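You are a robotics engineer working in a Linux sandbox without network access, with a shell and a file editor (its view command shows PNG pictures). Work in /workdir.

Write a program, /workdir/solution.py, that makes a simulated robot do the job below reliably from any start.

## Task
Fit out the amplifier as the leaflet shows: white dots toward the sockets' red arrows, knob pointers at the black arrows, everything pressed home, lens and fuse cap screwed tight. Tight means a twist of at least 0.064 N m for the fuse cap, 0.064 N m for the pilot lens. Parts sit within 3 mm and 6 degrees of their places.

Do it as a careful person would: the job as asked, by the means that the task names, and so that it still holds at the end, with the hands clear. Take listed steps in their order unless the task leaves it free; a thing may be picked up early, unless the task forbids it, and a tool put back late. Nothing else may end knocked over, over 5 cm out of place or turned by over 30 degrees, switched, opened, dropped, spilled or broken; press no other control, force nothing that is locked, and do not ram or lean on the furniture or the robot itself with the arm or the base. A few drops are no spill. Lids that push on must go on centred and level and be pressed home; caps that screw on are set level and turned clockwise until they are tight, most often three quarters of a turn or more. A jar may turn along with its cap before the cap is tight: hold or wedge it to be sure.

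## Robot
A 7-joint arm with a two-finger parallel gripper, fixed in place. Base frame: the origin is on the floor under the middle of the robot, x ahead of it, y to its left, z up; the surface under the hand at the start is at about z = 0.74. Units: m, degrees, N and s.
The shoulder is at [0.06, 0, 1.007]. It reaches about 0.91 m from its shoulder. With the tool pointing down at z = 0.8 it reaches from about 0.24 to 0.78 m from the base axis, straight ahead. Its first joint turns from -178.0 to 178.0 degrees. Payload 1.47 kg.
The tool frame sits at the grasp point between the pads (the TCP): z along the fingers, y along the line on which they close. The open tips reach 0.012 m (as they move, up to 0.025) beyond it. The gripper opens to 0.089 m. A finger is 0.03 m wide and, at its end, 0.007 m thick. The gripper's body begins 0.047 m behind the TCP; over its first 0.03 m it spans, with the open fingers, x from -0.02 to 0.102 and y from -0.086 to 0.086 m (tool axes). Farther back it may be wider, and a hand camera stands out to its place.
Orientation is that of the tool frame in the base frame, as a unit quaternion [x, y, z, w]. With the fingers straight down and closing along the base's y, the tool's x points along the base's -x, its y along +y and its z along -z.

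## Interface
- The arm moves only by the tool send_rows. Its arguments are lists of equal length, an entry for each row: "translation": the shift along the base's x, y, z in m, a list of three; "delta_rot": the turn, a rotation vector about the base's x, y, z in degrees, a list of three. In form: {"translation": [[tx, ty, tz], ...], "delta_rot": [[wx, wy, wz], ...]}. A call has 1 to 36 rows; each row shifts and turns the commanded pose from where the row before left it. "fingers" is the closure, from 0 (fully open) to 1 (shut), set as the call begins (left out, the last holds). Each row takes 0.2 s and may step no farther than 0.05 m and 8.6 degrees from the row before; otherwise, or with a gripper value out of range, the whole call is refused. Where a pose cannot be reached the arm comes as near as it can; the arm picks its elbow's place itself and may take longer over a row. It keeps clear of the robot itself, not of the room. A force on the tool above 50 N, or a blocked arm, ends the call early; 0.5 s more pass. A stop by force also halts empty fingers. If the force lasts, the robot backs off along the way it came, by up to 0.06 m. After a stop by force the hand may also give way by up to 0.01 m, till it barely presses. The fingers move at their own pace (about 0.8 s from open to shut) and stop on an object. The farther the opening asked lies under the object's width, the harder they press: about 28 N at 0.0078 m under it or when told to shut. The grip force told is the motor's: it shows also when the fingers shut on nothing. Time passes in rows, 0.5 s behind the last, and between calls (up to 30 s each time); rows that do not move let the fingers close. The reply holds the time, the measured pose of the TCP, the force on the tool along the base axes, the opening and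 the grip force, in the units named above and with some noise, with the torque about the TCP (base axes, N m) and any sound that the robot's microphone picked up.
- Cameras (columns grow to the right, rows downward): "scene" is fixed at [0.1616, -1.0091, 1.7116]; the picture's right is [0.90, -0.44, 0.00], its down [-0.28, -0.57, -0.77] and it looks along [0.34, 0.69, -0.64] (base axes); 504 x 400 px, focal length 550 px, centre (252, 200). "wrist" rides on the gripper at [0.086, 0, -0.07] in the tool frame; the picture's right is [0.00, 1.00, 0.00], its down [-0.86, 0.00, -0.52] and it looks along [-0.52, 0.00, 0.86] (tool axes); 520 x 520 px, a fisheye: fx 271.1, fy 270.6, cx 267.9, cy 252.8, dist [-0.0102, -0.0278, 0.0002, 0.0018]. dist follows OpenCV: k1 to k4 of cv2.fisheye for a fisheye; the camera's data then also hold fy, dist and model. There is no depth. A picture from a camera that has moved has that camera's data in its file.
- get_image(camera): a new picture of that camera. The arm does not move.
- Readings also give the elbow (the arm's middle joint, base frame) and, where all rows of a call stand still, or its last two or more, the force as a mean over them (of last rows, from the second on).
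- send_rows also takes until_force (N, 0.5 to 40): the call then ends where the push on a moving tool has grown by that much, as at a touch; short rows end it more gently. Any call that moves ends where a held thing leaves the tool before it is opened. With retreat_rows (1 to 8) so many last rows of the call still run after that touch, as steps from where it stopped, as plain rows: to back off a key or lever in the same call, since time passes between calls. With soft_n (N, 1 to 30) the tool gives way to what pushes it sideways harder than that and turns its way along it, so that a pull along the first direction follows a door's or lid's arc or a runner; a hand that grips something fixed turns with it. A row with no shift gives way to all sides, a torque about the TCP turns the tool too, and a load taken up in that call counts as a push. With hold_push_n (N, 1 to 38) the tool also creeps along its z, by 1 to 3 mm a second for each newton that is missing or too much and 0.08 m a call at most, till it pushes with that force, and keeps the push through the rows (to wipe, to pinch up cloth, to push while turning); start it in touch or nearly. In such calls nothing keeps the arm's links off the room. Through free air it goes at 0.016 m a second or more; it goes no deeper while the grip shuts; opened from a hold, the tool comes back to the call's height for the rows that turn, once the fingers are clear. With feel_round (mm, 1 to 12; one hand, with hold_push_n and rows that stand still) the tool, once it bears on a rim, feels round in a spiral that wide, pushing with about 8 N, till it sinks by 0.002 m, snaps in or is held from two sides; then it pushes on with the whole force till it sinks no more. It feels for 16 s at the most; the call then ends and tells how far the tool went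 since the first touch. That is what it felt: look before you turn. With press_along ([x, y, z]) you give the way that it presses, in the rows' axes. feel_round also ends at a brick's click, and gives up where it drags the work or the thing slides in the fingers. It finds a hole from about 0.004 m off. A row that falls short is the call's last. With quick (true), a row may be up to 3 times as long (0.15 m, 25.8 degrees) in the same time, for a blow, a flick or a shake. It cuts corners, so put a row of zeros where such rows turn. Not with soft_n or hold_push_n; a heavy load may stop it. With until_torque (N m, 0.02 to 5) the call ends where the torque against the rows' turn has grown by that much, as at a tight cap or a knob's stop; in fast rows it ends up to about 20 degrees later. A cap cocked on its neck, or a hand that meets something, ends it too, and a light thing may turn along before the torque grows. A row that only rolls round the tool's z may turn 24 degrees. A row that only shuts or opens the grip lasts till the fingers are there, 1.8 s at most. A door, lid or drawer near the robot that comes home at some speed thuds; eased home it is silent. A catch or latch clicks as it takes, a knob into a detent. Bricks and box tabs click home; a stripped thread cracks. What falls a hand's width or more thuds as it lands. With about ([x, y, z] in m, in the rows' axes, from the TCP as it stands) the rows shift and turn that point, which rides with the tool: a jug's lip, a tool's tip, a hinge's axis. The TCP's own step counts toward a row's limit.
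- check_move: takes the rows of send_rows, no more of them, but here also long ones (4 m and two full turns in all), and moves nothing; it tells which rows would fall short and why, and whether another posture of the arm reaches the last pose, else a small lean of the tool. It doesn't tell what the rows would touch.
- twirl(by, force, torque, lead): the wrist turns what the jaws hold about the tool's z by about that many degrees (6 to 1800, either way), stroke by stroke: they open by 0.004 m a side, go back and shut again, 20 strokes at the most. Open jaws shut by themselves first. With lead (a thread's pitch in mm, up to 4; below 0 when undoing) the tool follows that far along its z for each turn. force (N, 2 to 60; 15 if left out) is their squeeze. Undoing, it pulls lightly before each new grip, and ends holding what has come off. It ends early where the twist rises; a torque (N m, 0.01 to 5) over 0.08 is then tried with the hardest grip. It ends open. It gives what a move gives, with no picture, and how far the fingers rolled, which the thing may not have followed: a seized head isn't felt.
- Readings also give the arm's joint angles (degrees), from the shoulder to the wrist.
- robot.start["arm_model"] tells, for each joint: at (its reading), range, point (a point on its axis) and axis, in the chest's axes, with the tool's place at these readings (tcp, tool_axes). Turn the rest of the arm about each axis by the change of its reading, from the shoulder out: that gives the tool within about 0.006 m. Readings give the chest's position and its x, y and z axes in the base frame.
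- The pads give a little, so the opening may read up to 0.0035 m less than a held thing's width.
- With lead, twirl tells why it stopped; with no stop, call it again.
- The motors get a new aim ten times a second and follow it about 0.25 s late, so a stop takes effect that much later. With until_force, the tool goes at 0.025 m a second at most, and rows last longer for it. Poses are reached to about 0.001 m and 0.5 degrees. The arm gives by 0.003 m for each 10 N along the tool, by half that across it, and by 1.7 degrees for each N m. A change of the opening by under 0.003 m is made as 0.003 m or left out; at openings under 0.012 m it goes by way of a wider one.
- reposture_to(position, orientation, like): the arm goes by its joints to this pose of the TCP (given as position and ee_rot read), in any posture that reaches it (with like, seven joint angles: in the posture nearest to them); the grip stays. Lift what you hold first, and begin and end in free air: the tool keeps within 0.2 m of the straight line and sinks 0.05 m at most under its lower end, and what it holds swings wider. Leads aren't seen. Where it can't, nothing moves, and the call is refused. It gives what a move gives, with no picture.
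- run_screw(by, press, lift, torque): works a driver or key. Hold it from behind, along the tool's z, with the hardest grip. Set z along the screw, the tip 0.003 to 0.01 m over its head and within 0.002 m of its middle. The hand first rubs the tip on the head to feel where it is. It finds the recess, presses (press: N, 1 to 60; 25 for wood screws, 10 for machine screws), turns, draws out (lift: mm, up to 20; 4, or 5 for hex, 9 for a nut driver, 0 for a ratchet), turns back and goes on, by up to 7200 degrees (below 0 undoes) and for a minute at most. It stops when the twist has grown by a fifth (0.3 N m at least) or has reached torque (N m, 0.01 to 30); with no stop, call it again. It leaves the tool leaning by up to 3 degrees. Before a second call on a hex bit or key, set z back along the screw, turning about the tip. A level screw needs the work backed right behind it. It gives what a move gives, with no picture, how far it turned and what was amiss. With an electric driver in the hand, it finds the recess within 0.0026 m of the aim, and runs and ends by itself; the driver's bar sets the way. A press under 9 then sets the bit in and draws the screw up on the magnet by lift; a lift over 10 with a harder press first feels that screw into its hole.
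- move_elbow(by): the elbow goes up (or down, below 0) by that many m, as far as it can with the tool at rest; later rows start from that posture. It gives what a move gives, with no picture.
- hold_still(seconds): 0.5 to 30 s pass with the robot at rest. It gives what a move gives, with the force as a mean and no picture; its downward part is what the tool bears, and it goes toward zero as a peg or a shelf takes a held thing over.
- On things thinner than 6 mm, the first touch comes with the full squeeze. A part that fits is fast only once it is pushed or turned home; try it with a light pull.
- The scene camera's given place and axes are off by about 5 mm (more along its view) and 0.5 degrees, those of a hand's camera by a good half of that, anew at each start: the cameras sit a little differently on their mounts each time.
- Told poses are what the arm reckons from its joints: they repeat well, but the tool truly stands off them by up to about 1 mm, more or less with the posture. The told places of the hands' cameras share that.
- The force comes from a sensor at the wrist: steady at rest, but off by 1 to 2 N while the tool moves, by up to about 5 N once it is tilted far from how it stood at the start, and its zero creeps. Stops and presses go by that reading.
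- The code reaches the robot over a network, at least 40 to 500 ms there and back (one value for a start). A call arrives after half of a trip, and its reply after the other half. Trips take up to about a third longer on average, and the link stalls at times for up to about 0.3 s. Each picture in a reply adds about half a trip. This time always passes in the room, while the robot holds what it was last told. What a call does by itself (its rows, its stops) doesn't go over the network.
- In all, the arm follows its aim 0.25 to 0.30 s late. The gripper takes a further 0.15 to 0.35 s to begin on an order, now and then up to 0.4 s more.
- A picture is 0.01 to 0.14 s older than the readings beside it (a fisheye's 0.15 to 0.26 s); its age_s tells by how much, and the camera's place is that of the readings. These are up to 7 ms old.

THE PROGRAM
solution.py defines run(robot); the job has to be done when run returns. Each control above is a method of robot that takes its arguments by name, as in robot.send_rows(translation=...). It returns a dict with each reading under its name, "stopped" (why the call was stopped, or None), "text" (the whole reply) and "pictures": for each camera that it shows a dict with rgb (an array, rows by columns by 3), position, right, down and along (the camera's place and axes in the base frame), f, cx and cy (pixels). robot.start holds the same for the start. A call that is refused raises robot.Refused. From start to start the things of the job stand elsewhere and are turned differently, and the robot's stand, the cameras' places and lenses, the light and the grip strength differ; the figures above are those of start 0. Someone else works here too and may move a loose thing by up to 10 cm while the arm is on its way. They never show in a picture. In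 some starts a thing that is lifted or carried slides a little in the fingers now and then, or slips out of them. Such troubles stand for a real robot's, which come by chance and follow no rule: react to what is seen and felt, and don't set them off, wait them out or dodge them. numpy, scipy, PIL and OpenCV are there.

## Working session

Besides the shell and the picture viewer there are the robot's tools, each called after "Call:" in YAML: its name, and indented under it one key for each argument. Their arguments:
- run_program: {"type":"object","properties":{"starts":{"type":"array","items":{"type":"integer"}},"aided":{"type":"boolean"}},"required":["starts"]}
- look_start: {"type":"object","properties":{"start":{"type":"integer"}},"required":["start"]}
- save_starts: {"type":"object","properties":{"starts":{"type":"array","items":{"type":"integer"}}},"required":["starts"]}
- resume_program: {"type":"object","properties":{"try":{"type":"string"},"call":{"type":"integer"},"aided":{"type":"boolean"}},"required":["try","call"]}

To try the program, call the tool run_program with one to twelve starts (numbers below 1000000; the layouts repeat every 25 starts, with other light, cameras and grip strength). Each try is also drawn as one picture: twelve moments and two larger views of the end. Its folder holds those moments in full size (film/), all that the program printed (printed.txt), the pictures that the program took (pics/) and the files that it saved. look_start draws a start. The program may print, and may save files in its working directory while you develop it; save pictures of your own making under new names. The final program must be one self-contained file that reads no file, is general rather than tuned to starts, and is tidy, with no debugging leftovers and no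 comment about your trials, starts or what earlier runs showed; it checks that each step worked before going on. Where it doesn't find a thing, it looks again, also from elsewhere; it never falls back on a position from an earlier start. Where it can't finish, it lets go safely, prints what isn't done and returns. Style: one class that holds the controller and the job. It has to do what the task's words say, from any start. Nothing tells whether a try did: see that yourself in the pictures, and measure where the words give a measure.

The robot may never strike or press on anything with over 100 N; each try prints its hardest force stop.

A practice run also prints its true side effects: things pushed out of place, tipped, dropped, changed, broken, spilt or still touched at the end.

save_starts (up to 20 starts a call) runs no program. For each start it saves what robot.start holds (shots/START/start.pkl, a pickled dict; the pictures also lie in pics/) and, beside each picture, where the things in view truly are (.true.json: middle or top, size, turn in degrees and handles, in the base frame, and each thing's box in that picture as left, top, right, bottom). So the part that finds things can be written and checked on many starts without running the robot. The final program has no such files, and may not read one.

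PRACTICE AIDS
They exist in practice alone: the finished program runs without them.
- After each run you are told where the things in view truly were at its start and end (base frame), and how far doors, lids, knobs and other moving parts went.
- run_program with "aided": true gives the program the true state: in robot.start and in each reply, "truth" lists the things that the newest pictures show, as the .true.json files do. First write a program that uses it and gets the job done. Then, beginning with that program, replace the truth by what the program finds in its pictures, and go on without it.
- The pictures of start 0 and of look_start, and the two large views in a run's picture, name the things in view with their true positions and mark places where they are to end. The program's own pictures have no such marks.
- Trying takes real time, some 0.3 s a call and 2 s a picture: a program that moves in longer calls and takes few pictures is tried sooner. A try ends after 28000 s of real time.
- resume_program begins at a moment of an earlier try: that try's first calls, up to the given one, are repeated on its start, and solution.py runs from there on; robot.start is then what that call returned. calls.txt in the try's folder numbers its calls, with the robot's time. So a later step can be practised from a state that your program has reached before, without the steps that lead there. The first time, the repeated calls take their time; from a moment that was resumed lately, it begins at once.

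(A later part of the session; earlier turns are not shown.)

Call:
run_program:
  starts: [137,140,39,126]
  aided: true

```text
start 137: the program ran to its end; ended at 649 s after 376 calls; force stops 0; side effects: amp lens is still touched; picture: runs/037_start137/film.png
truly, at the start (base frame, m): plug-in capacitor middle [0.7, 0.205, 0.789], turned -102.0 degrees; rectifier valve middle [0.718, -0.07, 0.766], turned 161.0 degrees; preamp valve middle [0.703, 0.141, 0.763], turned 169.0 degrees; preamp valve middle [0.625, 0.28, 0.784], turned -105.0 degrees; power valve middle [0.625, -0.245, 0.794], turned -108.0 degrees; power valve middle [0.555, -0.205, 0.763], turned 82.0 degrees; valve shield middle [0.614, 0.352, 0.765], turned 22.0 degrees; valve shield middle [0.683, 0.306, 0.767], turned -131.0 degrees; valve guard middle [0.7, -0.341, 0.77], turned -61.0 degrees; fuse cap middle [0.5, -0.295, 0.76], turned 104.0 degrees; pilot lens middle [0.49, -0.332, 0.757], turned -90.0 degrees; pointer knob middle [0.561, 0.171, 0.756], turned -156.0 degrees; pointer knob middle [0.447, 0.208, 0.753], turned 150.0 degrees; pointer knob middle [0.496, 0.343, 0.749], turned 162.0 degrees
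truly, at the end (base frame, m): plug-in capacitor middle [0.7, 0.206, 0.789], turned -102.0 degrees; rectifier valve middle [0.718, -0.069, 0.766], turned 160.0 degrees; preamp valve middle [0.703, 0.143, 0.763], turned 168.0 degrees; preamp valve middle [0.625, 0.281, 0.784], turned -105.0 degrees; power valve middle [0.625, -0.244, 0.794], turned -108.0 degrees; power valve middle [0.555, -0.205, 0.763], turned 81.0 degrees; valve shield middle [0.616, 0.354, 0.764], turned 21.0 degrees; valve shield middle [0.684, 0.307, 0.767], turned -130.0 degrees; valve guard middle [0.557, -0.092, 0.855], turned -90.0 degrees; fuse cap middle [0.5, -0.294, 0.76], turned 104.0 degrees; pilot lens middle [0.502, -0.071, 0.863], turned -144.0 degrees; pointer knob middle [0.446, 0.209, 0.753], turned 151.0 degrees; pointer knob middle [0.496, 0.343, 0.749], turned 162.0 degrees; amplifier chassis middle [0.565, -0.019, 0.809], turned -90.0 degrees; brown kit board middle [0.605, -0.019, 0.757], turned -90.0 degrees; band t-shirt middle [0.876, 0.1, 0.775], its own corners (two of the hem, then the upper outer ends) [[0.795, 0.104, 0.742], [0.871, 0.123, 0.741], [0.892, 0.001, 0.741], [0.815, 0.173, 0.743]], the middle of its top edge [0.968, 0.047, 0.742], 17% lying open
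the guard didn't go into its place; trying again

start 140: the program ran to its end; ended at 450 s after 221 calls; force stops 0; side effects: amp lens is still touched; picture: runs/037_start140/film.png
truly, at the start (base frame, m): plug-in capacitor middle [0.724, -0.337, 0.764], turned 58.0 degrees; rectifier valve middle [0.64, -0.471, 0.766], turned -15.0 degrees; preamp valve middle [0.693, -0.262, 0.784], turned -115.0 degrees; preamp valve middle [0.67, -0.014, 0.755], turned 108.0 degrees; power valve middle [0.575, -0.545, 0.763], turned 40.0 degrees; power valve middle [0.325, -0.53, 0.794], turned -125.0 degrees; valve shield middle [0.865, -0.233, 0.759], turned 42.0 degrees; valve shield middle [0.711, -0.134, 0.767], turned 115.0 degrees; valve guard middle [0.329, -0.647, 0.798], turned -45.0 degrees; fuse cap middle [0.268, -0.552, 0.76], turned -95.0 degrees; pilot lens middle [0.224, -0.602, 0.757], turned -82.0 degrees; pointer knob middle [0.629, -0.219, 0.756], turned -110.0 degrees; pointer knob middle [0.528, -0.125, 0.749], turned -147.0 degrees; pointer knob middle [0.633, -0.1, 0.756], turned 65.0 degrees
truly, at the end (base frame, m): plug-in capacitor middle [0.724, -0.337, 0.764], turned 58.0 degrees; rectifier valve middle [0.64, -0.471, 0.766], turned -15.0 degrees; preamp valve middle [0.693, -0.262, 0.784], turned -115.0 degrees; preamp valve middle [0.67, -0.014, 0.755], turned 108.0 degrees; power valve middle [0.575, -0.546, 0.763], turned 40.0 degrees; power valve middle [0.325, -0.53, 0.794], turned -125.0 degrees; valve shield middle [0.865, -0.233, 0.759], turned 42.0 degrees; valve shield middle [0.711, -0.134, 0.767], turned 115.0 degrees; valve guard middle [0.434, -0.424, 0.855], turned 45.0 degrees; fuse cap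 middle [0.268, -0.552, 0.76], turned -95.0 degrees; pilot lens middle [0.41, -0.373, 0.863], turned -149.0 degrees; pointer knob middle [0.629, -0.219, 0.756], turned -110.0 degrees; pointer knob middle [0.528, -0.125, 0.749], turned -147.0 degrees; pointer knob middle [0.633, -0.1, 0.756], turned 65.0 degrees; amplifier chassis middle [0.491, -0.378, 0.809], turned -135.0 degrees; brown kit board middle [0.52, -0.407, 0.757], turned -135.0 degrees

start 39: the program ran to its end; ended at 234 s after 121 calls; force stops 0; side effects: none; picture: runs/037_start39/film.png
truly, at the start (base frame, m): plug-in capacitor middle [0.603, -0.225, 0.765], turned -33.0 degrees; rectifier valve middle [0.517, 0.072, 0.766], turned 0.0 degrees; preamp valve middle [0.396, -0.251, 0.755], turned -171.0 degrees; preamp valve middle [0.506, -0.354, 0.755], turned -118.0 degrees; power valve middle [0.432, 0.114, 0.756], turned 2.0 degrees; power valve middle [0.645, 0.245, 0.794], turned 100.0 degrees; valve shield middle [0.676, -0.312, 0.767], turned -18.0 degrees; valve shield middle [0.433, -0.329, 0.766], turned -175.0 degrees; valve guard middle [0.526, 0.297, 0.789], turned -3.0 degrees; fuse cap middle [0.698, 0.26, 0.76], turned 175.0 degrees; pilot lens middle [0.674, 0.366, 0.757], turned 133.0 degrees; pointer knob middle [0.651, -0.219, 0.756], turned 56.0 degrees; pointer knob middle [0.697, -0.175, 0.756], turned 6.0 degrees; pointer knob middle [0.708, -0.245, 0.756], turned 100.0 degrees; amplifier leaflet middle [0.323, 0.304, 0.873], turned 90.0 degrees; amplifier chassis middle [0.635, 0.02, 0.809], turned 90.0 degrees
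truly, at the end (base frame, m): plug-in capacitor middle [0.603, -0.225, 0.765], turned -33.0 degrees; rectifier valve middle [0.517, 0.072, 0.766], turned 0.0 degrees; preamp valve middle [0.396, -0.251, 0.755], turned -171.0 degrees; preamp valve middle [0.506, -0.354, 0.755], turned -118.0 degrees; power valve middle [0.432, 0.114, 0.756], turned 2.0 degrees; power valve middle [0.645, 0.245, 0.794], turned 100.0 degrees; valve shield middle [0.676, -0.312, 0.767], turned -18.0 degrees; valve shield middle [0.432, -0.318, 0.765], turned 113.0 degrees; valve guard middle [0.643, 0.093, 0.855], turned 90.0 degrees; fuse cap middle [0.698, 0.26, 0.76], turned 175.0 degrees; pilot lens middle [0.674, 0.366, 0.757], turned 133.0 degrees; pointer knob middle [0.651, -0.219, 0.756], turned 56.0 degrees; pointer knob middle [0.697, -0.175, 0.756], turned 6.0 degrees; pointer knob middle [0.708, -0.245, 0.756], turned 100.0 degrees; amplifier leaflet middle [0.323, 0.304, 0.873], turned 90.0 degrees; amplifier chassis middle [0.635, 0.02, 0.809], turned 90.0 degrees

start 126: the program ran to its end; ended at 376 s after 207 calls; force stops 0; side effects: amp lens is still touched; picture: runs/037_start126/film.png
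truly, at the start (base frame, m): plug-in capacitor middle [0.795, -0.005, 0.756], turned -56.0 degrees; rectifier valve middle [0.726, -0.204, 0.766], turned -10.0 degrees; preamp valve middle [0.723, -0.08, 0.763], turned 104.0 degrees; preamp valve middle [0.521, 0.037, 0.763], turned -176.0 degrees; power valve middle [0.733, -0.394, 0.763], turned -145.0 degrees; power valve middle [0.369, -0.544, 0.755], turned -131.0 degrees; valve shield middle [0.52, 0.142, 0.766], turned 97.0 degrees; valve shield middle [0.651, 0.142, 0.766], turned 85.0 degrees; valve guard middle [0.64, -0.525, 0.798], turned 0.0 degrees; fuse cap middle [0.525, -0.465, 0.76], turned -145.0 degrees; pilot lens middle [0.518, -0.556, 0.757], turned -38.0 degrees; pointer knob middle [0.55, -0.01, 0.756], turned -65.0 degrees; pointer knob middle [0.445, 0.002, 0.753], turned 156.0 degrees; pointer knob middle [0.458, 0.099, 0.756], turned -119.0 degrees; amplifier chassis middle [0.565, -0.22, 0.809], turned -90.0 degrees; brown kit board middle [0.605, -0.22, 0.757], turned -90.0 degrees
truly, at the end (base frame, m): plug-in capacitor middle [0.795, -0.005, 0.756], turned -56.0 degrees; rectifier valve middle [0.725, -0.204, 0.766], turned -10.0 degrees; preamp valve middle [0.723, -0.08, 0.763], turned 103.0 degrees; preamp valve middle [0.521, 0.038, 0.763], turned -177.0 degrees; power valve middle [0.733, -0.394, 0.763], turned -146.0 degrees; power valve middle [0.369, -0.544, 0.755], turned -131.0 degrees; valve shield middle [0.588, 0.151, 0.765], turned -155.0 degrees; valve shield middle [0.633, 0.144, 0.765], turned 169.0 degrees; valve guard middle [0.557, -0.293, 0.855], turned 90.0 degrees; pilot lens middle [0.502, -0.272, 0.863], turned -11.0 degrees; pointer knob middle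 [0.55, -0.01, 0.756], turned -65.0 degrees; pointer knob middle [0.445, 0.002, 0.753], turned 156.0 degrees; pointer knob middle [0.458, 0.099, 0.756], turned -119.0 degrees; amplifier chassis middle [0.565, -0.22, 0.809], turned -90.0 degrees; brown kit board middle [0.605, -0.22, 0.757], turned -90.0 degrees; amplifier leaflet middle [0.88, -0.47, 0.873], turned -90.0 degrees
```

```bash
cd /workdir && for s in 137 140 126; do echo == $s; grep -E "^P |plan_screw" runs/037_start$s/log.txt | tr -s ' '; done; tail -22 runs/037_start39/log.txt | cut -c1-160; grep -E "^[<>!M]" runs/037_start137/log.txt | head -24 | cut -c1-150
```

```text
== 137
< plan_screw lens hop(14.7/12.9 final) lean 15>15 end K[-64. -55. 816.] pitch 15 40.0 
P first [0.1 0.3 5.2] 40.0
P 0.0 0.0 [ 0. -0.4 5.5] [0.3 0. 0. ] > [-0.9 -0. 2. ] [-0.7 0.2 -1.1]
P 1.0 0.0 [-0.3 0.7 5.5] [0.1 0. 0. ] > [-0.5 -0.1 1.8] [-1.2 1.2 1.6]
P 0.5 0.9 [ 1.6 -1.4 6.9] [0.3 0. 0.4] > [ 1. -0.7 6.8] [ 0.5 0. -0.2]
P -0.5 0.9 [-0.5 -0.2 4.7] [0.1 0.3 0.1] > [-0.7 0.1 1.9] [0.7 0.4 0.8]
P -1.0 0.0 [-0.9 0. 2.3] [0.1 0.5 0.1] > [-0.9 0. 2.3] [0.1 0.5 0.1]
P -0.5 -0.9 [-0.1 -0.2 5.2] [0.1 0.2 0.1] > [-1. -0.2 2.4] [0.8 0.2 0.7]
P 0.5 -0.9 [-0.2 0.5 6. ] [-0.1 0.1 0.6] > [-0.9 0. 2.2] [-0.8 -2.2 1. ]
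P 2.0 0.0 [1.8 1.3 7.3] [0.3 0. 0.6] > [2.2 0.8 7.3] [0.1 0.2 0.8]
P 1.4 1.4 [ 2.3 -1.1 7.2] [0. 0.1 0.6] > [ 1.8 -0.6 7.1] [0.1 0.2 0.6]
P 0.0 2.0 [ 0.7 -2. 7.2] [0.2 0.2 0.7] > [-0.7 -0.5 5.1] [0.4 0.4 0.6]
P -1.4 1.4 [-1.2 -1.6 6.3] [0. 0.4 0.6] > [-1. -0.1 2.2] [ 1.1 -0.1 1. ]
P -2.0 0.0 [-1.2 0. 2.5] [1.1 0.3 0.9] > [-1.2 0. 2.5] [1.1 0.3 0.9]
P -1.4 -1.4 [-1.2 -0.1 2.4] [ 2.5 -1.4 0.4] > [-1.2 -0.1 2.4] [ 2.5 -1.4 0.4]
P -0.0 -2.0 [-1.4 1. 6.5] [ 0.9 -1.6 0.5] > [-1.6 0.7 5.8] [ 1. -2.9 1.4]
P 1.4 -1.4 [0.6 2.6 7.5] [ 0. -0.1 0.7] > [-0.1 3.4 7.6] [0.2 0. 0.5]
== 140
< plan_screw lens hop(14.5/12.8 final) lean 15>15 end K[-64. -55. 816.] pitch 15 40.0 
< plan_screw lens hop(14.7/12.9 final) lean 15>15 end K[-64. -55. 816.] pitch 15 40.0 
P first [-0.1 -0.2 5.9] 40.0
P 0.0 0.0 [-0.2 -0.1 6.1] [ 0. 0.9 -0.7] > [-1.3 0.9 1.9] [1.2 0.3 0.4]
P 1.0 0.0 [1.4 0.5 7. ] [-0.2 1. 0.3] > [1.1 0.2 6.8] [0.2 0.8 0.2]
P 0.5 0.9 [ 0.2 -0.5 6.3] [-0.1 1.1 -0.4] > [-0.3 0.4 5.5] [ 0.4 0.8 -0.3]
P -0.5 0.9 [ 0.8 -1.2 6.9] [0.3 0.8 0.1] > [-0.3 -0.9 6.5] [ 0. 0.9 -0.3]
P -1.0 0.0 [-1.4 0.7 1.9] [ 0.5 0.9 -0.1] > [-1.4 0.7 1.9] [ 0.5 0.9 -0.1]
P -0.5 -0.9 [-1. 0.3 5.1] [ 0.1 0.8 -0.4] > [-1.3 0.9 2. ] [1. 0.6 0.5]
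P 0.5 -0.9 [0.6 0.4 6.1] [-0.1 1.1 -0.5] > [-0.9 0.5 5. ] [ 0.1 1. -0.4]
P 2.0 0.0 [2.3 0.8 6.7] [ 0.5 0.6 -0.5] > [1.3 0.8 6.7] [ 0.3 0.5 -0.1]
P 1.4 1.4 [ 0.9 -1.1 7. ] [ 0.2 0.8 -0.1] > [ 1.6 -1. 7. ] [ 0.3 0.4 -0.4]
P 0.0 2.0 [ 0.9 -1.8 6.9] [0.2 0.9 0. ] > [ 1.2 -1.6 6.9] [ 0.2 0.9 -0.3]
P -1.4 1.4 [-0.4 -1.6 6.7] [0.1 0.9 0.1] > [-0.6 -2.4 6.6] [0.4 0.9 0.5]
P -2.0 0.0 [-1.5 0.2 5. ] [ 0.4 0.9 -0.1] > [-1.7 0.5 4.4] [ 3.2 -0.3 -1.8]
P -1.4 -1.4 [-1.5 0.7 2. ] [ 1.1 0.5 -0.1] > [-1.5 0.7 2. ] [ 1.1 0.5 -0.1]
P -0.0 -2.0 [-1.7 0.6 2.4] [ 0.1 0.7 -0.6] > [-1.7 0.6 2.4] [ 0.1 0.7 -0.6]
P 1.4 -1.4 [0.9 2.2 7.2] [0. 0.9 0.1] > [1.2 2.2 7.1] [0.5 0.5 0. ]
== 126
< plan_screw lens hop(14.3/12.5 final) lean 15>15 end K[-64. -55. 816.] pitch 15 40.0 
P first [0. 0.1 1.2] 40.0
P 0.0 0.0 [ 0. -0.2 1.3] [ 0. -0.6 -0.2] > [ 0. -0.2 1.3] [ 0. -0.6 -0.2]
P 1.0 0.0 [0.4 0.2 4.6] [-0.5 -0.4 0.1] > [-0.4 -0.3 1.2] [ 0.4 -1.6 0.4]
P 0.5 0.9 [ 0.7 -0.1 4.8] [-0.5 -0.2 0. ] > [ 0.2 -0.2 4.2] [-0.1 -0.4 0. ]
P -0.5 0.9 [ 0.1 -1.1 5.1] [-0.5 -0.2 -0.3] > [-0.1 -0.1 1.5] [-0.9 0.8 -1.4]
P -1.0 0.0 [-0.2 -0.3 1.6] [-0.3 -0.5 0.2] > [-0.2 -0.3 1.6] [-0.3 -0.5 0.2]
P -0.5 -0.9 [-0.4 -0.2 1.8] [ 0.3 -1.6 0.2] > [-0.4 -0.2 1.8] [ 0.3 -1.6 0.2]
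P 0.5 -0.9 [-0.6 1.2 5.3] [ 0. -0.9 0.1] > [-0.2 0.2 2. ] [ 0.3 -4. 0. ]
P 2.0 0.0 [1.7 0.7 6.4] [-0.5 -0.7 -0.3] > [ 0.4 -0. 4.8] [-0.5 -0.2 -0.3]
P 1.4 1.4 [ 1.4 -0.2 5.7] [-0.5 -0.6 -0.7] > [ 0.8 -0.1 5.2] [-1.9 -1.3 0.2]
P 0.0 2.0 [ 1.3 -1.9 6.5] [-0.3 -0.3 0.4] > [ 0.9 -1.8 6.2] [-0.4 -0.5 0. ]
P -1.4 1.4 [-0.7 -1.9 5.9] [ 0.1 -0.5 0.1] > [-0.7 -0.1 4. ] [ 0.5 -0.8 -0.6]
P -2.0 0.0 [-0.9 -0.1 4.1] [ 1.6 -0.4 0.2] > [-0.9 -0.4 1.8] [ 2.2 0.9 -0.4]
P -1.4 -1.4 [-1.5 -0.1 4.7] [ 0.5 -0.6 0.6] > [-1.9 -0.1 5.3] [ 2.9 -1.7 0.7]
P -0.0 -2.0 [-1.9 1.6 6.2] [ 0.9 -2.1 0.6] > [-1.8 1.4 5.8] [ 0.8 -2.3 0.6]
P 1.4 -1.4 [0.9 1.7 6.7] [-0.5 -0.3 0.5] > [0.4 2.8 6.7] [-0.5 0.1 0.7]
< press 1.10 {'snap'} 
   #111 t225 swing K[-60. -64. 983.] q[ 14  34  -1  69 -16  77 108] dq1 
   #112 t226 swing K[-56. -63. 926.] q[ 14  38  -2  70 -16  76 108] dq2 
   #114 pic18 wrist
MOVED valve guard [ -8.5 -72.5 855. ] tilt 0 yaw 90.0 call 114
< check_chassis  [634.6  20.3   0. ] -179.94 
   #115 t228 swing K[-60. -63. 982.] q[ 14  33  -2  70 -16  76 108] dq0 
   #116 t230 swing K[  16. -380.  814.] q[ 40  49   0  73 -19  54  80] dq0 
   #118 pic19 wrist
   #119 t233 swing K[ -40. -373.  839.] q[ 29  58   0  52  13  64 114] dq0 
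   #121 pic20 wrist
< locate . K[ -38.9 -345.3  757.5] tilt 0 head 164.0 q0.68 TRUE d[ 0.8  0.4 -0.5] tilt 0 yaw 133.0 ft [0.748, 0.767] 
< plan_screw lens hop(inf/inf final) lean 0>0 end K[-64. -55. 816.] pitch 0 5.0 
Traceback (most recent call last):
  File "solution.py", line 2246, in run
    hop = j.fetch(one(j, LENS), j.amp @ s.place)
  File "solution.py", line 1940, in fetch
    hop = self.plan_next(part, goal, may_move)
  File "solution.py", line 1921, in plan_next
    raise RuntimeError(f"the hand can't reach the {kind.name}'s place")
RuntimeError: the hand can't reach the lens's place

< press -0.77 set() 
> survey . call 23
< survey . gua[ 136 -321]0.86 cap[135 225]0.71 pre[ 60 300]0.67 pre[137 162]0.85 rec[155 -49]0.70 shi[118 327]0.79 shi[ 48 373]0.78 kno[ -5 191]0.86 k
< check_chassis  [564.9 -21.    0.3] -0.13 
> put_in guard [ -8. -73. 803.] 50 9 call 48
< locate . K[ 136.5 -319.7  770.1] tilt 91 head -61.9 q0.95 TRUE d[-0.7 -0.  -0.4] tilt 90 yaw -61.0 ft [0.748, 0.792] cpu4
< plan_hop guard hop(9.8/0.0 rest) lean 14>75 end K[-195. -165.  808.] pitch 90  cpu8
> take guard hop(9.8/0.0 rest) call 55
< confirm True  
< lower  above 0.3 
MOVED valve guard [-193.5 -165.5  806.7] tilt 89 yaw -150.0 call 74
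< locate . K[-192.3 -165.7  806.3] tilt 88 head -150.5 q0.85 TRUE d[-1.2  0.2  0.3] tilt 89 yaw -150.0 ft [0.738, 0.876] 
< plan_hop guard hop(4.0/0.0 final) lean 73>15 end K[ -8. -73. 853.] pitch 15  cpu9
> take guard hop(4.0/0.0 final) call 77
< confirm True  
< lower  above 52.0 
! seat the guard didn't go into its place
! put_in the guard didn't go into its place
> recover call 200
< lower  above -1.5 
MOVED valve guard [-207.5 -174.5  789.7] tilt 180 yaw 29.0 call 216
< check_chassis  [565.1 -19.6   0.3] -0.15 
> put_in guard [ -8. -73. 803.] 50 9 call 216
< locate . K[-208.3 -176.7  790.8] tilt 180 head 29.1 q0.85 TRUE d[ 0.6  0.8 -1.1] tilt 180 yaw 29.0 ft [0.74, 0.841] cpu3
```

```bash
cd /workdir && sed -n '/take guard hop(4.0/,/seat the guard/p' runs/037_start137/log.txt | cut -c1-135 | head -32; ls runs/037_start137/film; grep -hE "^(> put_in|< seat|< lower)" runs/03[56]*/log.txt | awk '/put_in/{k=$3} /lower/{l=$4} /seat/{if(k=="guard"||k=="shield") printf "%s %s>%s; ",substr(k,1,1),l,$4}'
```

```text
> take guard hop(4.0/0.0 final) call 77
   #78 t162 swing K[-138. -154. 1079.] q[-11 -18   0 121 -27  77 -95] dq0 
   #79 t165 swing K[-263. -206.  935.] q[-72  -3 -12 148  61  88  33] dq12 
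   #80 t167 swing K[-263. -205.  864.] q[-81  10  -2 147  64  83  22] dq2 
   #82 pic17 wrist
< confirm True  
   #83 t171 send_ K[-220.8 -181.8  849.6] F[ 0.1 -0.3  0.1] w60.0/0 {'until_force': 7} 
   #84 t173 send_ K[-220.9 -181.9  849.7] F[ 0.2 -0.5  0.2] w43.9/23 {'fingers': 0.607} 
   #85 t175 send_ K[-221.4 -181.9  889.8] F[ 0.1 -0.3 -0.8] w43.9/23 {'until_force': 15} 
   #86 t176 swing K[-218. -198.  937.] q[-75  -8   1 151  70  81  26] dq1 
   #87 t181 swing K[  -8. -115.  966.] q[ -23   12    2  102   14   72 -116] dq2 
   #88 t182 send_ K[  -8.  -115.5  941.8] F[ 0.1 -0.5  0.2] w43.9/22 {'until_force': 5} 
   #89 t184 send_ K[  -8.3 -116.3  940.1] F[ 0.2 -1.5  0.1] w43.9/23 {'until_force': 4} ["stopped in row 4: the force on the tool chang
< lower  above 52.0 
   #91 t187 send_ K[  -8.6 -116.4  940.1] F[ 0.5 -2.8  3.4] w43.9/23  
   #92 t188 send_ K[  -8.9 -117.2  938.8] F[ 1.1 -3.2  4.4] w43.9/23  
   #93 t190 send_ K[  -9.3 -118.3  937.1] F[ 1.7 -4.   5.6] w43.9/23  
   #94 t191 send_ K[  -9.8 -119.2  934.9] F[ 1.6 -4.7  6.3] w43.9/23  
   #95 t193 send_ K[ -10.1 -120.8  932.7] F[ 1.4 -5.   7.4] w43.9/23  
   #96 t194 send_ K[ -10.4 -121.   932.5] F[ 1.4 -4.5  9.5] w43.9/23  
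   #97 t195 send_ K[  -9.9 -121.4  932.3] F[ 0.4 -3.9 11.6] w43.9/23  
   #98 t197 send_ K[  -9.8 -121.   932.4] F[ 1.3 -2.5  0.8] w43.9/23  
   #99 t198 send_ K[  -9.2 -117.5  936.6] F[ 0.2 -0.2 -0.3] w43.9/22 {'until_force': 4} ["stopped in row 3: the force on the tool chang
   #101 t201 send_ K[ -10.2 -118.2  934.9] F[ 0.2 -0.5  0.3] w43.9/22  
   #102 t202 send_ K[ -11.  -118.8  933.2] F[ 0.3 -2.4  2.7] w43.9/22  
   #103 t204 send_ K[ -11.2 -119.3  932.8] F[-0.1 -2.2  6.7] w43.9/22  
   #104 t205 send_ K[ -11.1 -120.   932.7] F[-0.9 -2.1 10. ] w43.9/22  
   #105 t206 send_ K[ -11.2 -119.7  932.8] F[ 0.2 -0.6  0.9] w43.9/22  
   #106 t208 send_ K[  -8.1 -118.8  934.1] F[-0.5 -1.7  0.6] w43.9/22 {'until_force': 4} ["stopped in row 7: the force on the tool chan
   #108 t211 send_ K[  -8.6 -118.9  933.9] F[-0.6 -2.7  3.8] w43.9/23  
   #109 t213 send_ K[  -9.1 -119.1  933.4] F[-0.5 -3.8  5.3] w43.9/23  
   #110 t214 send_ K[  -9.  -119.3  933.1] F[-1.  -3.6  8.2] w43.9/22  
00_0s.png
01_32s.png
02_57s.png
03_98s.png
04_132s.png
05_171s.png
06_226s.png
07_280s.png
08_349s.png
09_436s.png
10_542s.png
11_649s.png
s 1.1>1.1; s 0.1>0.1; g 1.3>1.3; s 0.2>0.2; s 0.1>0.1; g 13.3>4.3; s 0.2>0.2; s 0.1>0.1; g 12.5>6.0; s 12.5>3.0; s 0.5>0.5; g 9.9>3.3; s 0.2>0.2; s -0.1>-0.1; g 1.0>1.0; s 0.4>0.4; s 0.2>0.2; g 2.1>2.1; s -0.1>-0.1; s 12.9>3.3; g 13.6>3.6; s 0.3>0.3; s 0.1>0.1; g 26.7>7.3; s 0.7>0.7; s 0.5>0.5; g 22.6>4.8; s 0.3>0.3; s 0.2>0.2; g 3.0>3.0; s 0.3>0.3; s 0.5>0.5; g 2.6>2.6; s 0.2>0.2; s 0.3>0.3; g 1.2>1.2; s 12.6>3.6; s 0.1>0.1; g 13.3>3.3; s 5.7>5.7; s 0.4>0.4; g 12.1>4.1; s 0.5>0.5; s 0.3>0.3; g 2.6>2.6; s 0.0>0.0; s 0.2>0.2; g 3.0>3.0; s 0.6>0.6; s 0.3>0.3; g 1.6>1.6; s 0.6>0.6; s 0.2>0.2; g 11.9>3.5; s 0.0>0.0; s 0.1>0.1; g 13.1>3.3; s 0.1>0.1; s 1.9>1.9; g 11.6>2.6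; s 0.6>0.6; s 0.6>0.6; s 0.7>0.7; g 2.2>2.2; s 0.5>0.5; s 3.0>3.0; g 6.1>6.1; 
```

View /workdir/runs/037_start137/film.png

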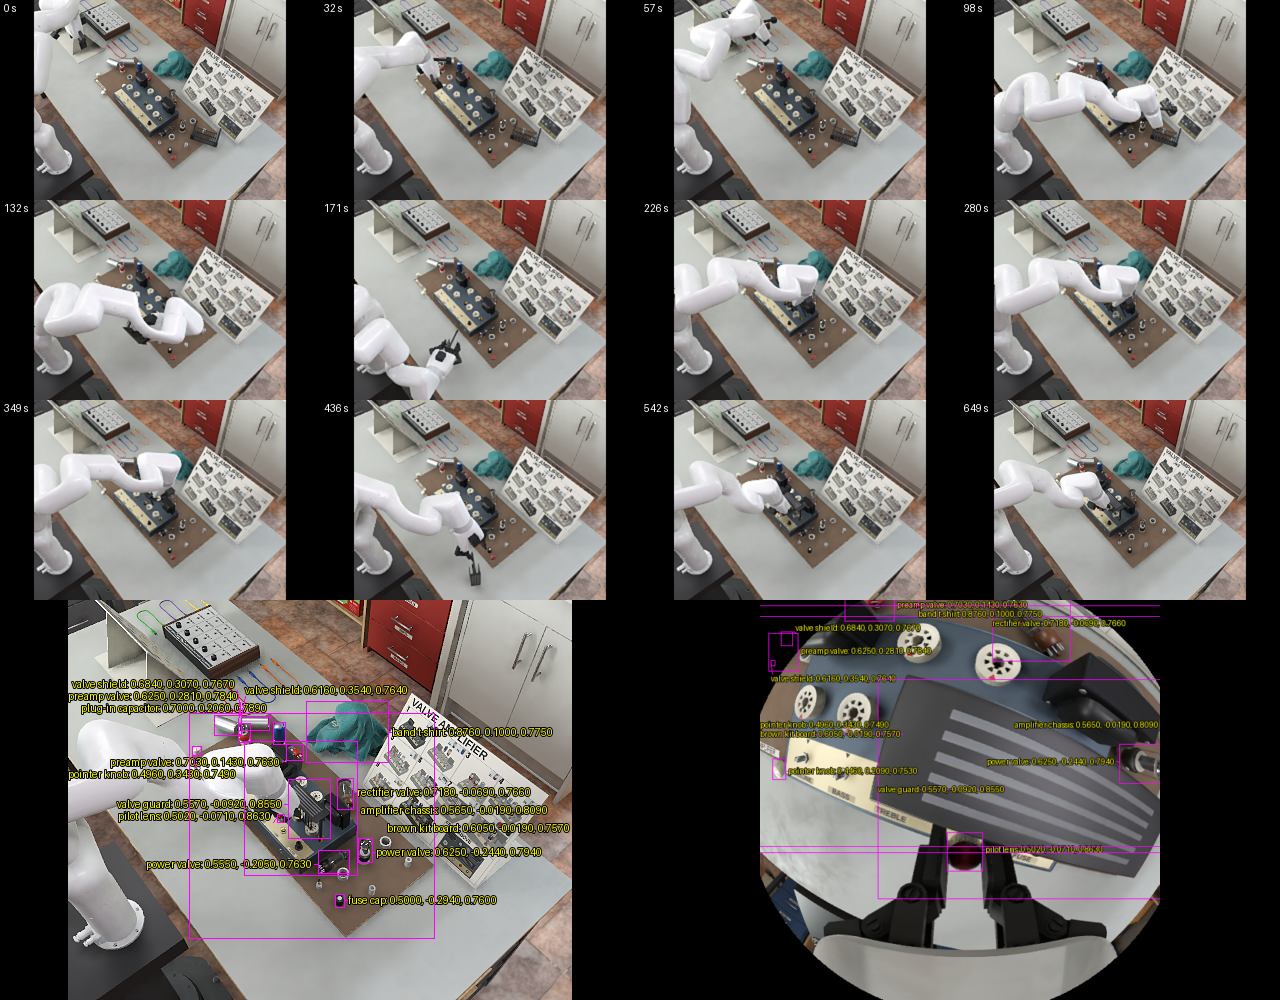

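```bash
cd /workdir && ls && wc -l src/*.py && cat src/60_plan.py
```

```text
__pycache__
ba1.py
build.sh
clean_v1.py
ed.py
exp
k.sh
kin_test.py
l.sh
lint.py
ll.sh
meas.py
off.py
pics
r.sh
runs
s.sh
shots
solution.py
src
src_c10
src_c11
src_c6
src_c7
src_c8
src_c9
start0
t_a.py
t_cal.py
t_cand.py
t_col.py
t_crop.py
t_dbg.py
t_det.py
t_dim.py
t_dot.py
t_end.py
t_end2.py
t_eq.py
t_fin.py
t_g.py
t_gap.py
t_gmm.py
t_h.py
t_hand.py
t_hand2.py
t_hist.py
t_ik.py
t_k.py
t_kit.py
t_knob.py
t_knob2.py
t_lamp.py
t_lay.py
t_map.py
t_none.py
t_plan.py
t_q.py
t_res.py
t_res2.py
t_rich.py
t_ring.py
t_roll.py
t_scr.py
t_sh.py
t_shd.py
t_shd2.py
t_show.py
t_st.py
t_sur.py
t_sv.py
t_true.py
t_v.py
t_x.py
t_yaw.py
tmp
tools_sheet.py
    25 src/00_head.py
   252 src/10_util.py
    39 src/20_kit.py
   171 src/22_parts.py
   107 src/24_holds.py
   176 src/30_control.py
   171 src/40_camera.py
   323 src/50_see.py
   178 src/55_marks.py
   194 src/60_plan.py
   225 src/70_skills.py
   267 src/80_job.py
     4 src/90_run.py
    90 src/base0.py
   108 src/dev.py
    47 src/vt.py
  2377 total

    # ------------------------------------------------------------------------------ planning holds

    def ease(self, tools, opening, solids, play=0.0):
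        """How awkward it is to bring the open hand to each of the tool poses and away again; inf where it can't.

        The play is room that the gripper's body needs on top of its usual margin.
        """
        shape, tools = tools.shape[:-2], tools.reshape(-1, 4, 4)
        slant, balls = lean(-tools[:, :3, 2]), hand_balls(opening)
        cost, live = np.full(len(tools), np.inf), np.flatnonzero(slant < 78)
        joints = np.zeros((len(tools), 7))
        joints[live], cost[live] = self.postures(tools[live], solids)
        gap, body = np.full(len(tools), 5.0), np.outer(balls[:, 2] < -30, (0, 0, 0, 1))
        for back, up in ((0, 0), (12, 0), (28, 0), (STANDOFF, 0), (0, 18), (0, 45)):
            live = np.flatnonzero(np.isfinite(cost))
            if len(live) == 0:
                break
            frames = pose(up * Z) @ tools[live] @ pose(-back * Z)
            margin = play + (MARGIN if back == STANDOFF else self.margin)
            gap[live] = np.minimum(gap[live], clearance(frames, balls + margin * body, solids, 5.0))
            cost[gap < 0.8] = np.inf
            if back + up > 40:
                others, which = inverse(self.shoulder, frames)
                cost[np.setdiff1d(live, live[which[np.abs(others - joints[live[which]]).max(1) < 35]])] = np.inf
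        return (cost + (slant / 60) ** 2 + 0.12 * (5 - gap) ** 2).reshape(shape)

    def posture(self, tool, near):
        """The posture for a tool pose that is nearest to another."""
        joints = inverse(self.shoulder, tool[None])[0]
        apart = np.abs(joints - near).max(1)
        if not (apart < 50).any():
            raise RuntimeError("a place is out of the arm's reach")
        return joints[apart.argmin()]

    def approach(self, tool, standoff, solids, opening=None):
        """Sets the fingers, and goes to the standoff pose in a posture from which the tool pose is easily reached."""
        joints, cost = self.postures(tool[None], solids)
        if not np.isfinite(cost[0]):
            raise RuntimeError("a place is out of the arm's reach")
        if opening is not None and abs(opening - self.opening) > 1:
            if clearance(self.aim, hand_balls(opening), solids) < 5:
                self.shift(35 * Z, step=10, until_force=10)
            self.grip(opening)
        self.travel(self.posture(standoff, joints[0]), solids)

    def table_spots(self, part, count):
        """Handy places on the bare table."""
        solids = [solid for solid in self.solids(part) if solid[1][0] < 1000]
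        room = distance(self.bare + 10 * Z, solids, 90)
        reach = np.linalg.norm((self.bare - self.shoulder)[:, :2], axis=1)
        way = np.linalg.norm(self.bare - self.amp[:3, 3] - PLATE * Z, axis=1)
        order, chosen = np.argsort(np.abs(reach - 470) + way / 3 - room), []
        for spot in self.bare[order[room[order] > 20 + part.kind.height / 2]]:
            if len(chosen) < count and all(np.linalg.norm(spot - other) > 130 for other in chosen):
                chosen.append(spot)
        if not chosen:
            raise RuntimeError("there is no bare place on the table")
        return pose(chosen)

    @staticmethod
    def forfeits(part, grips):
        """What each hold forfeits, and more where one like it has gone wrong with this part."""
        return grips.forfeits + sum(1.5 * (grips.holds[:, :3, 2] @ hold[:3, 2] > 0.99) for hold in part.failed)

    def ease_of(self, grips, poses, solids):
        """The ease of every hold on a part in each of the poses."""
        return self.ease(poses[:, None] @ grips.holds, grips.opening, solids)

    @staticmethod
    def make_hop(part, grips, hold, cost, start, end, **more):
        return SimpleNamespace(part=part, hold=grips.holds[hold], width=grips.widths[hold], opening=grips.opening,
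                               cost=cost, start=start, end=end, **more)

    def rests(self, part):
        return (self.table_spots(part, 3)[:, None] @ part.kind.rests).reshape(-1, 4, 4)

    def plan_hop(self, part, goals, surcharges, solids):
        """The next hop that brings a part toward any of the goals, by way of the table where one hold won't do."""
        grips = part.kind.usual
        starts, rests, forfeits = part.at @ grips.rolls, self.rests(part), self.forfeits(part, grips)
        take, put, lay = (self.ease_of(grips, poses, solids) for poses in (starts, goals, rests))
        ends = put = put + surcharges
        for _ in range(2):
            onward = (lay + ends.min(0) + forfeits).min(1) + HOP
            ends = np.vstack([put, lay + onward[:, None]])
        total = take.min(0) + ends.min(0) + forfeits
        hold = total.argmin()
        end = ends[:, hold].argmin()
        return self.make_hop(part, grips, hold, total[hold], starts[take[:, hold].argmin()],
                             np.concatenate([goals, rests])[end], final=end < len(goals))

    def plan_escape(self, part, solids):
        """The hop that brings a part out of a tight place onto the bare table, in a spare hold."""
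        for grips in part.kind.spares:
            starts, rests = part.at @ grips.rolls, self.rests(part)
            take, lay = (self.ease_of(grips, poses, solids) for poses in (starts, rests))
            total = take.min(0) + lay.min(0) + self.forfeits(part, grips)
            hold = total.argmin()
            if np.isfinite(total[hold]):
                break
        start, end = starts[take[:, hold].argmin()], rests[lay[:, hold].argmin()]
        return self.make_hop(part, grips, hold, total[hold], start, end, final=False)

    def plan_screw(self, part, goal, solids):
        """The hop that sets a standing cap on its thread with room to turn it, and the angle of a stroke."""
        grips, step = part.kind.usual, 5
        clear = clearance(grips.holds, hand_balls(grips.opening), [box(-300, 300, -300, 300, -99, 0)]) > 0.8
        usable = np.flatnonzero(clear & (lean(-grips.holds[:, :3, 2]) < 31))  # a steeper hand spoils the torque reading
        holds, starts, ends = grips.holds[usable], part.at @ grips.rolls, goal @ turn(Z, np.arange(0, 360, step))
        take = self.ease(starts[:, None] @ holds, grips.opening, solids)
        put = self.ease(ends[:, None] @ holds, grips.opening, solids, play=3.5)
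        joints = self.postures((ends[:, None] @ holds).reshape(-1, 4, 4), solids)[0].reshape(put.shape + (7,))
        smooth = np.where(np.abs(joints - np.roll(joints, 1, 0)).max(2) < 3 * step, 0, np.inf)
        forfeits = 2 * self.forfeits(part, grips)[usable] + lean(-holds[:, :3, 2]) / 30
        worst, totals, strokes = put, [], np.arange(step, 121, step)
        for steps, stroke in enumerate(strokes, 1):
            worst = np.maximum(worst, np.roll(put, steps, 0) + np.roll(smooth, steps - 1, 0))
            totals.append(worst + forfeits + (300 / stroke if stroke >= 25 else np.inf))
        total = np.array(totals) + take.min(0)
        stroke, roll, hold = np.unravel_index(total.argmin(), total.shape)
        return self.make_hop(part, grips, usable[hold], total.min(), starts[take[:, hold].argmin()], ends[roll],
                             final=True, least=np.min(totals), stroke=float(strokes[stroke]))

    def plan_fit(self, part, goal, solids):
        """The hop that takes a standing part to its place, turned just so unless it is a shield."""
        kind, grips = part.kind, part.kind.usual
        starts, ends = part.at @ grips.rolls, goal @ grips.rolls
        take, put = (self.ease_of(grips, poses, solids) for poses in (starts, ends))
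        put += 2 * self.forfeits(part, grips) + lean(-grips.holds[:, :3, 2]) / 15
        total = put + (take.min(0) if kind is SHIELD else take)
        roll, hold = np.unravel_index(total.argmin(), total.shape)
        start = starts[take[:, hold].argmin() if kind is SHIELD else roll]
        return self.make_hop(part, grips, hold, total.min(), start, ends[roll], final=True, least=put.min())

    def plan_nudge(self, part, solids):
        """The best way for the shut fingers to roll a lying part or push it lengthways: a tool pose and a shift."""
        kind, best = part.kind, (np.inf, None, None)
        if not kind.round or abs(part.at[2, 2]) > 0.94:
            return best[1:]
        axis, centre = unit(part.at[:3, 2] * [1, 1, 0]), middle(kind, part.at)
        crests = apply(part.at, np.outer(kind.anchors, Z)) + kind.width / 2 * Z
        options = [(True, crests - kind.width / 5 * way, 28 * way, 14 * way)
                   for way in (np.cross(Z, axis), np.cross(axis, Z))]
        options += [(False, [centre - (kind.height / 2 + 13) * way - 5 * Z], (run + 6) * way, run * way)
                    for way in (axis, -axis) for run in (20, 45)]
        azimuth, slant, roll = grid(np.arange(0, 360, 15), (0, 15, 30, 45, 60), (0, 90, 180, 270))
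        lines = -(turn(Z, azimuth + heading(centre - self.shoulder)) @ turn(Y, slant))[:, :3, 2]
        skin = apply(along(part.at[:3, 3], part.at[:3, 2], Z), kind.skin)
        upper = skin[skin[:, 2] > centre[2] - 4]
        tried = [way for place, way in part.nudges if np.linalg.norm(place - centre) < 8]
        farthest = max(np.linalg.norm(centre - self.shoulder) + 3, 840)
        for rolling, tips, shift, travel in options:
            gaps = distance(skin + 3 * Z + np.linspace(0, 1, 5)[:, None, None] * travel, solids).min(1)
            if (gaps.min() < min(gaps[0], 0) - 1 or any(way @ unit(shift) > 0.9 for way in tried)
                    or np.linalg.norm(centre + travel - self.shoulder) > farthest):
                continue
            hands = along((0, 0, 0), lines, unit(shift) if rolling else np.cross(Z, axis)) @ turn(Z, roll)
            lowest_edge = np.clip(-10 * hands[:, 2, :3], -1, 1) * [15, 7, 0]
            hands = hands @ pose(-fingertips(0) * Z - rolling * lowest_edge)
            tools = (pose(tips)[:, None] @ hands).reshape(-1, 4, 4)
            cost = np.max([self.ease(pose(share * shift) @ tools, 0, solids) for share in (0, 0.5, 1)], 0)
            cost += np.tile(slant / 10 + np.where(roll % 180, 0.5 if rolling else np.inf, 0), len(tips))
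            afterwards = self.ease_of(kind.usual, pose(travel) @ part.at @ kind.usual.rolls, solids).min()
            room = distance(upper + travel + 8 * Z, solids, 20).mean()
            total = cost.min() + min(afterwards, 12) - room
            if total < best[0]:
                best = total, tools[cost.argmin()], shift
        return best[1:]

    def stands(self, part, solids, shunned):
        """Poses, away from a shunned part, in which a part can stand in the open, and a surcharge on each hold."""
        kind, grips = part.kind, part.kind.usual
        if kind.keyed:
            places = self.bench @ pose([(x, y, BOARD + 1) for x, y in RINGS])
            column = np.array([(0, 0, z, kind.radius) for z in range(32, 130, 10)])
            places = places[clearance(places, column, self.part_solids(part)) > 3]
        else:
            places = self.table_spots(part, 3)
        if shunned is not part:
            places = places[np.linalg.norm(places[:, :3, 3] - middle(shunned.kind, shunned.at), axis=1) > 130]
        if lean(part.at[:3, 2]) < 8:
            places = places[np.linalg.norm((places - part.at)[:, :3, 3], axis=1) > 30]
        if len(places) == 0 or kind in (GUARD, FUSE):
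            return self.rests(part), 0
        goals, slant = places[:, None] @ grips.rolls, lean(-grips.holds[:, :3, 2])
        onward = self.ease(goals[:, ::3, None] @ grips.holds[slant < 1], grips.opening, solids).min(2)
        crowding = 45 - distance(places[:, :3, 3] + 25 * Z, self.part_solids(part), 45)
        surcharges = np.minimum(onward, 4).mean(1) + np.where(np.isfinite(onward).any(1), 0, 6) + crowding / 10
        goals, surcharges = goals.reshape(-1, 4, 4), np.repeat(surcharges, len(grips.rolls))
        if kind.height < 30:
            tipped = goals @ pose(Z) @ resting(kind, turn(Y, -28))
            goals, surcharges = np.concatenate([goals, tipped]), np.concatenate([surcharges, surcharges + 2])
        return goals, surcharges[:, None] + kind.keyed * slant / 45
```

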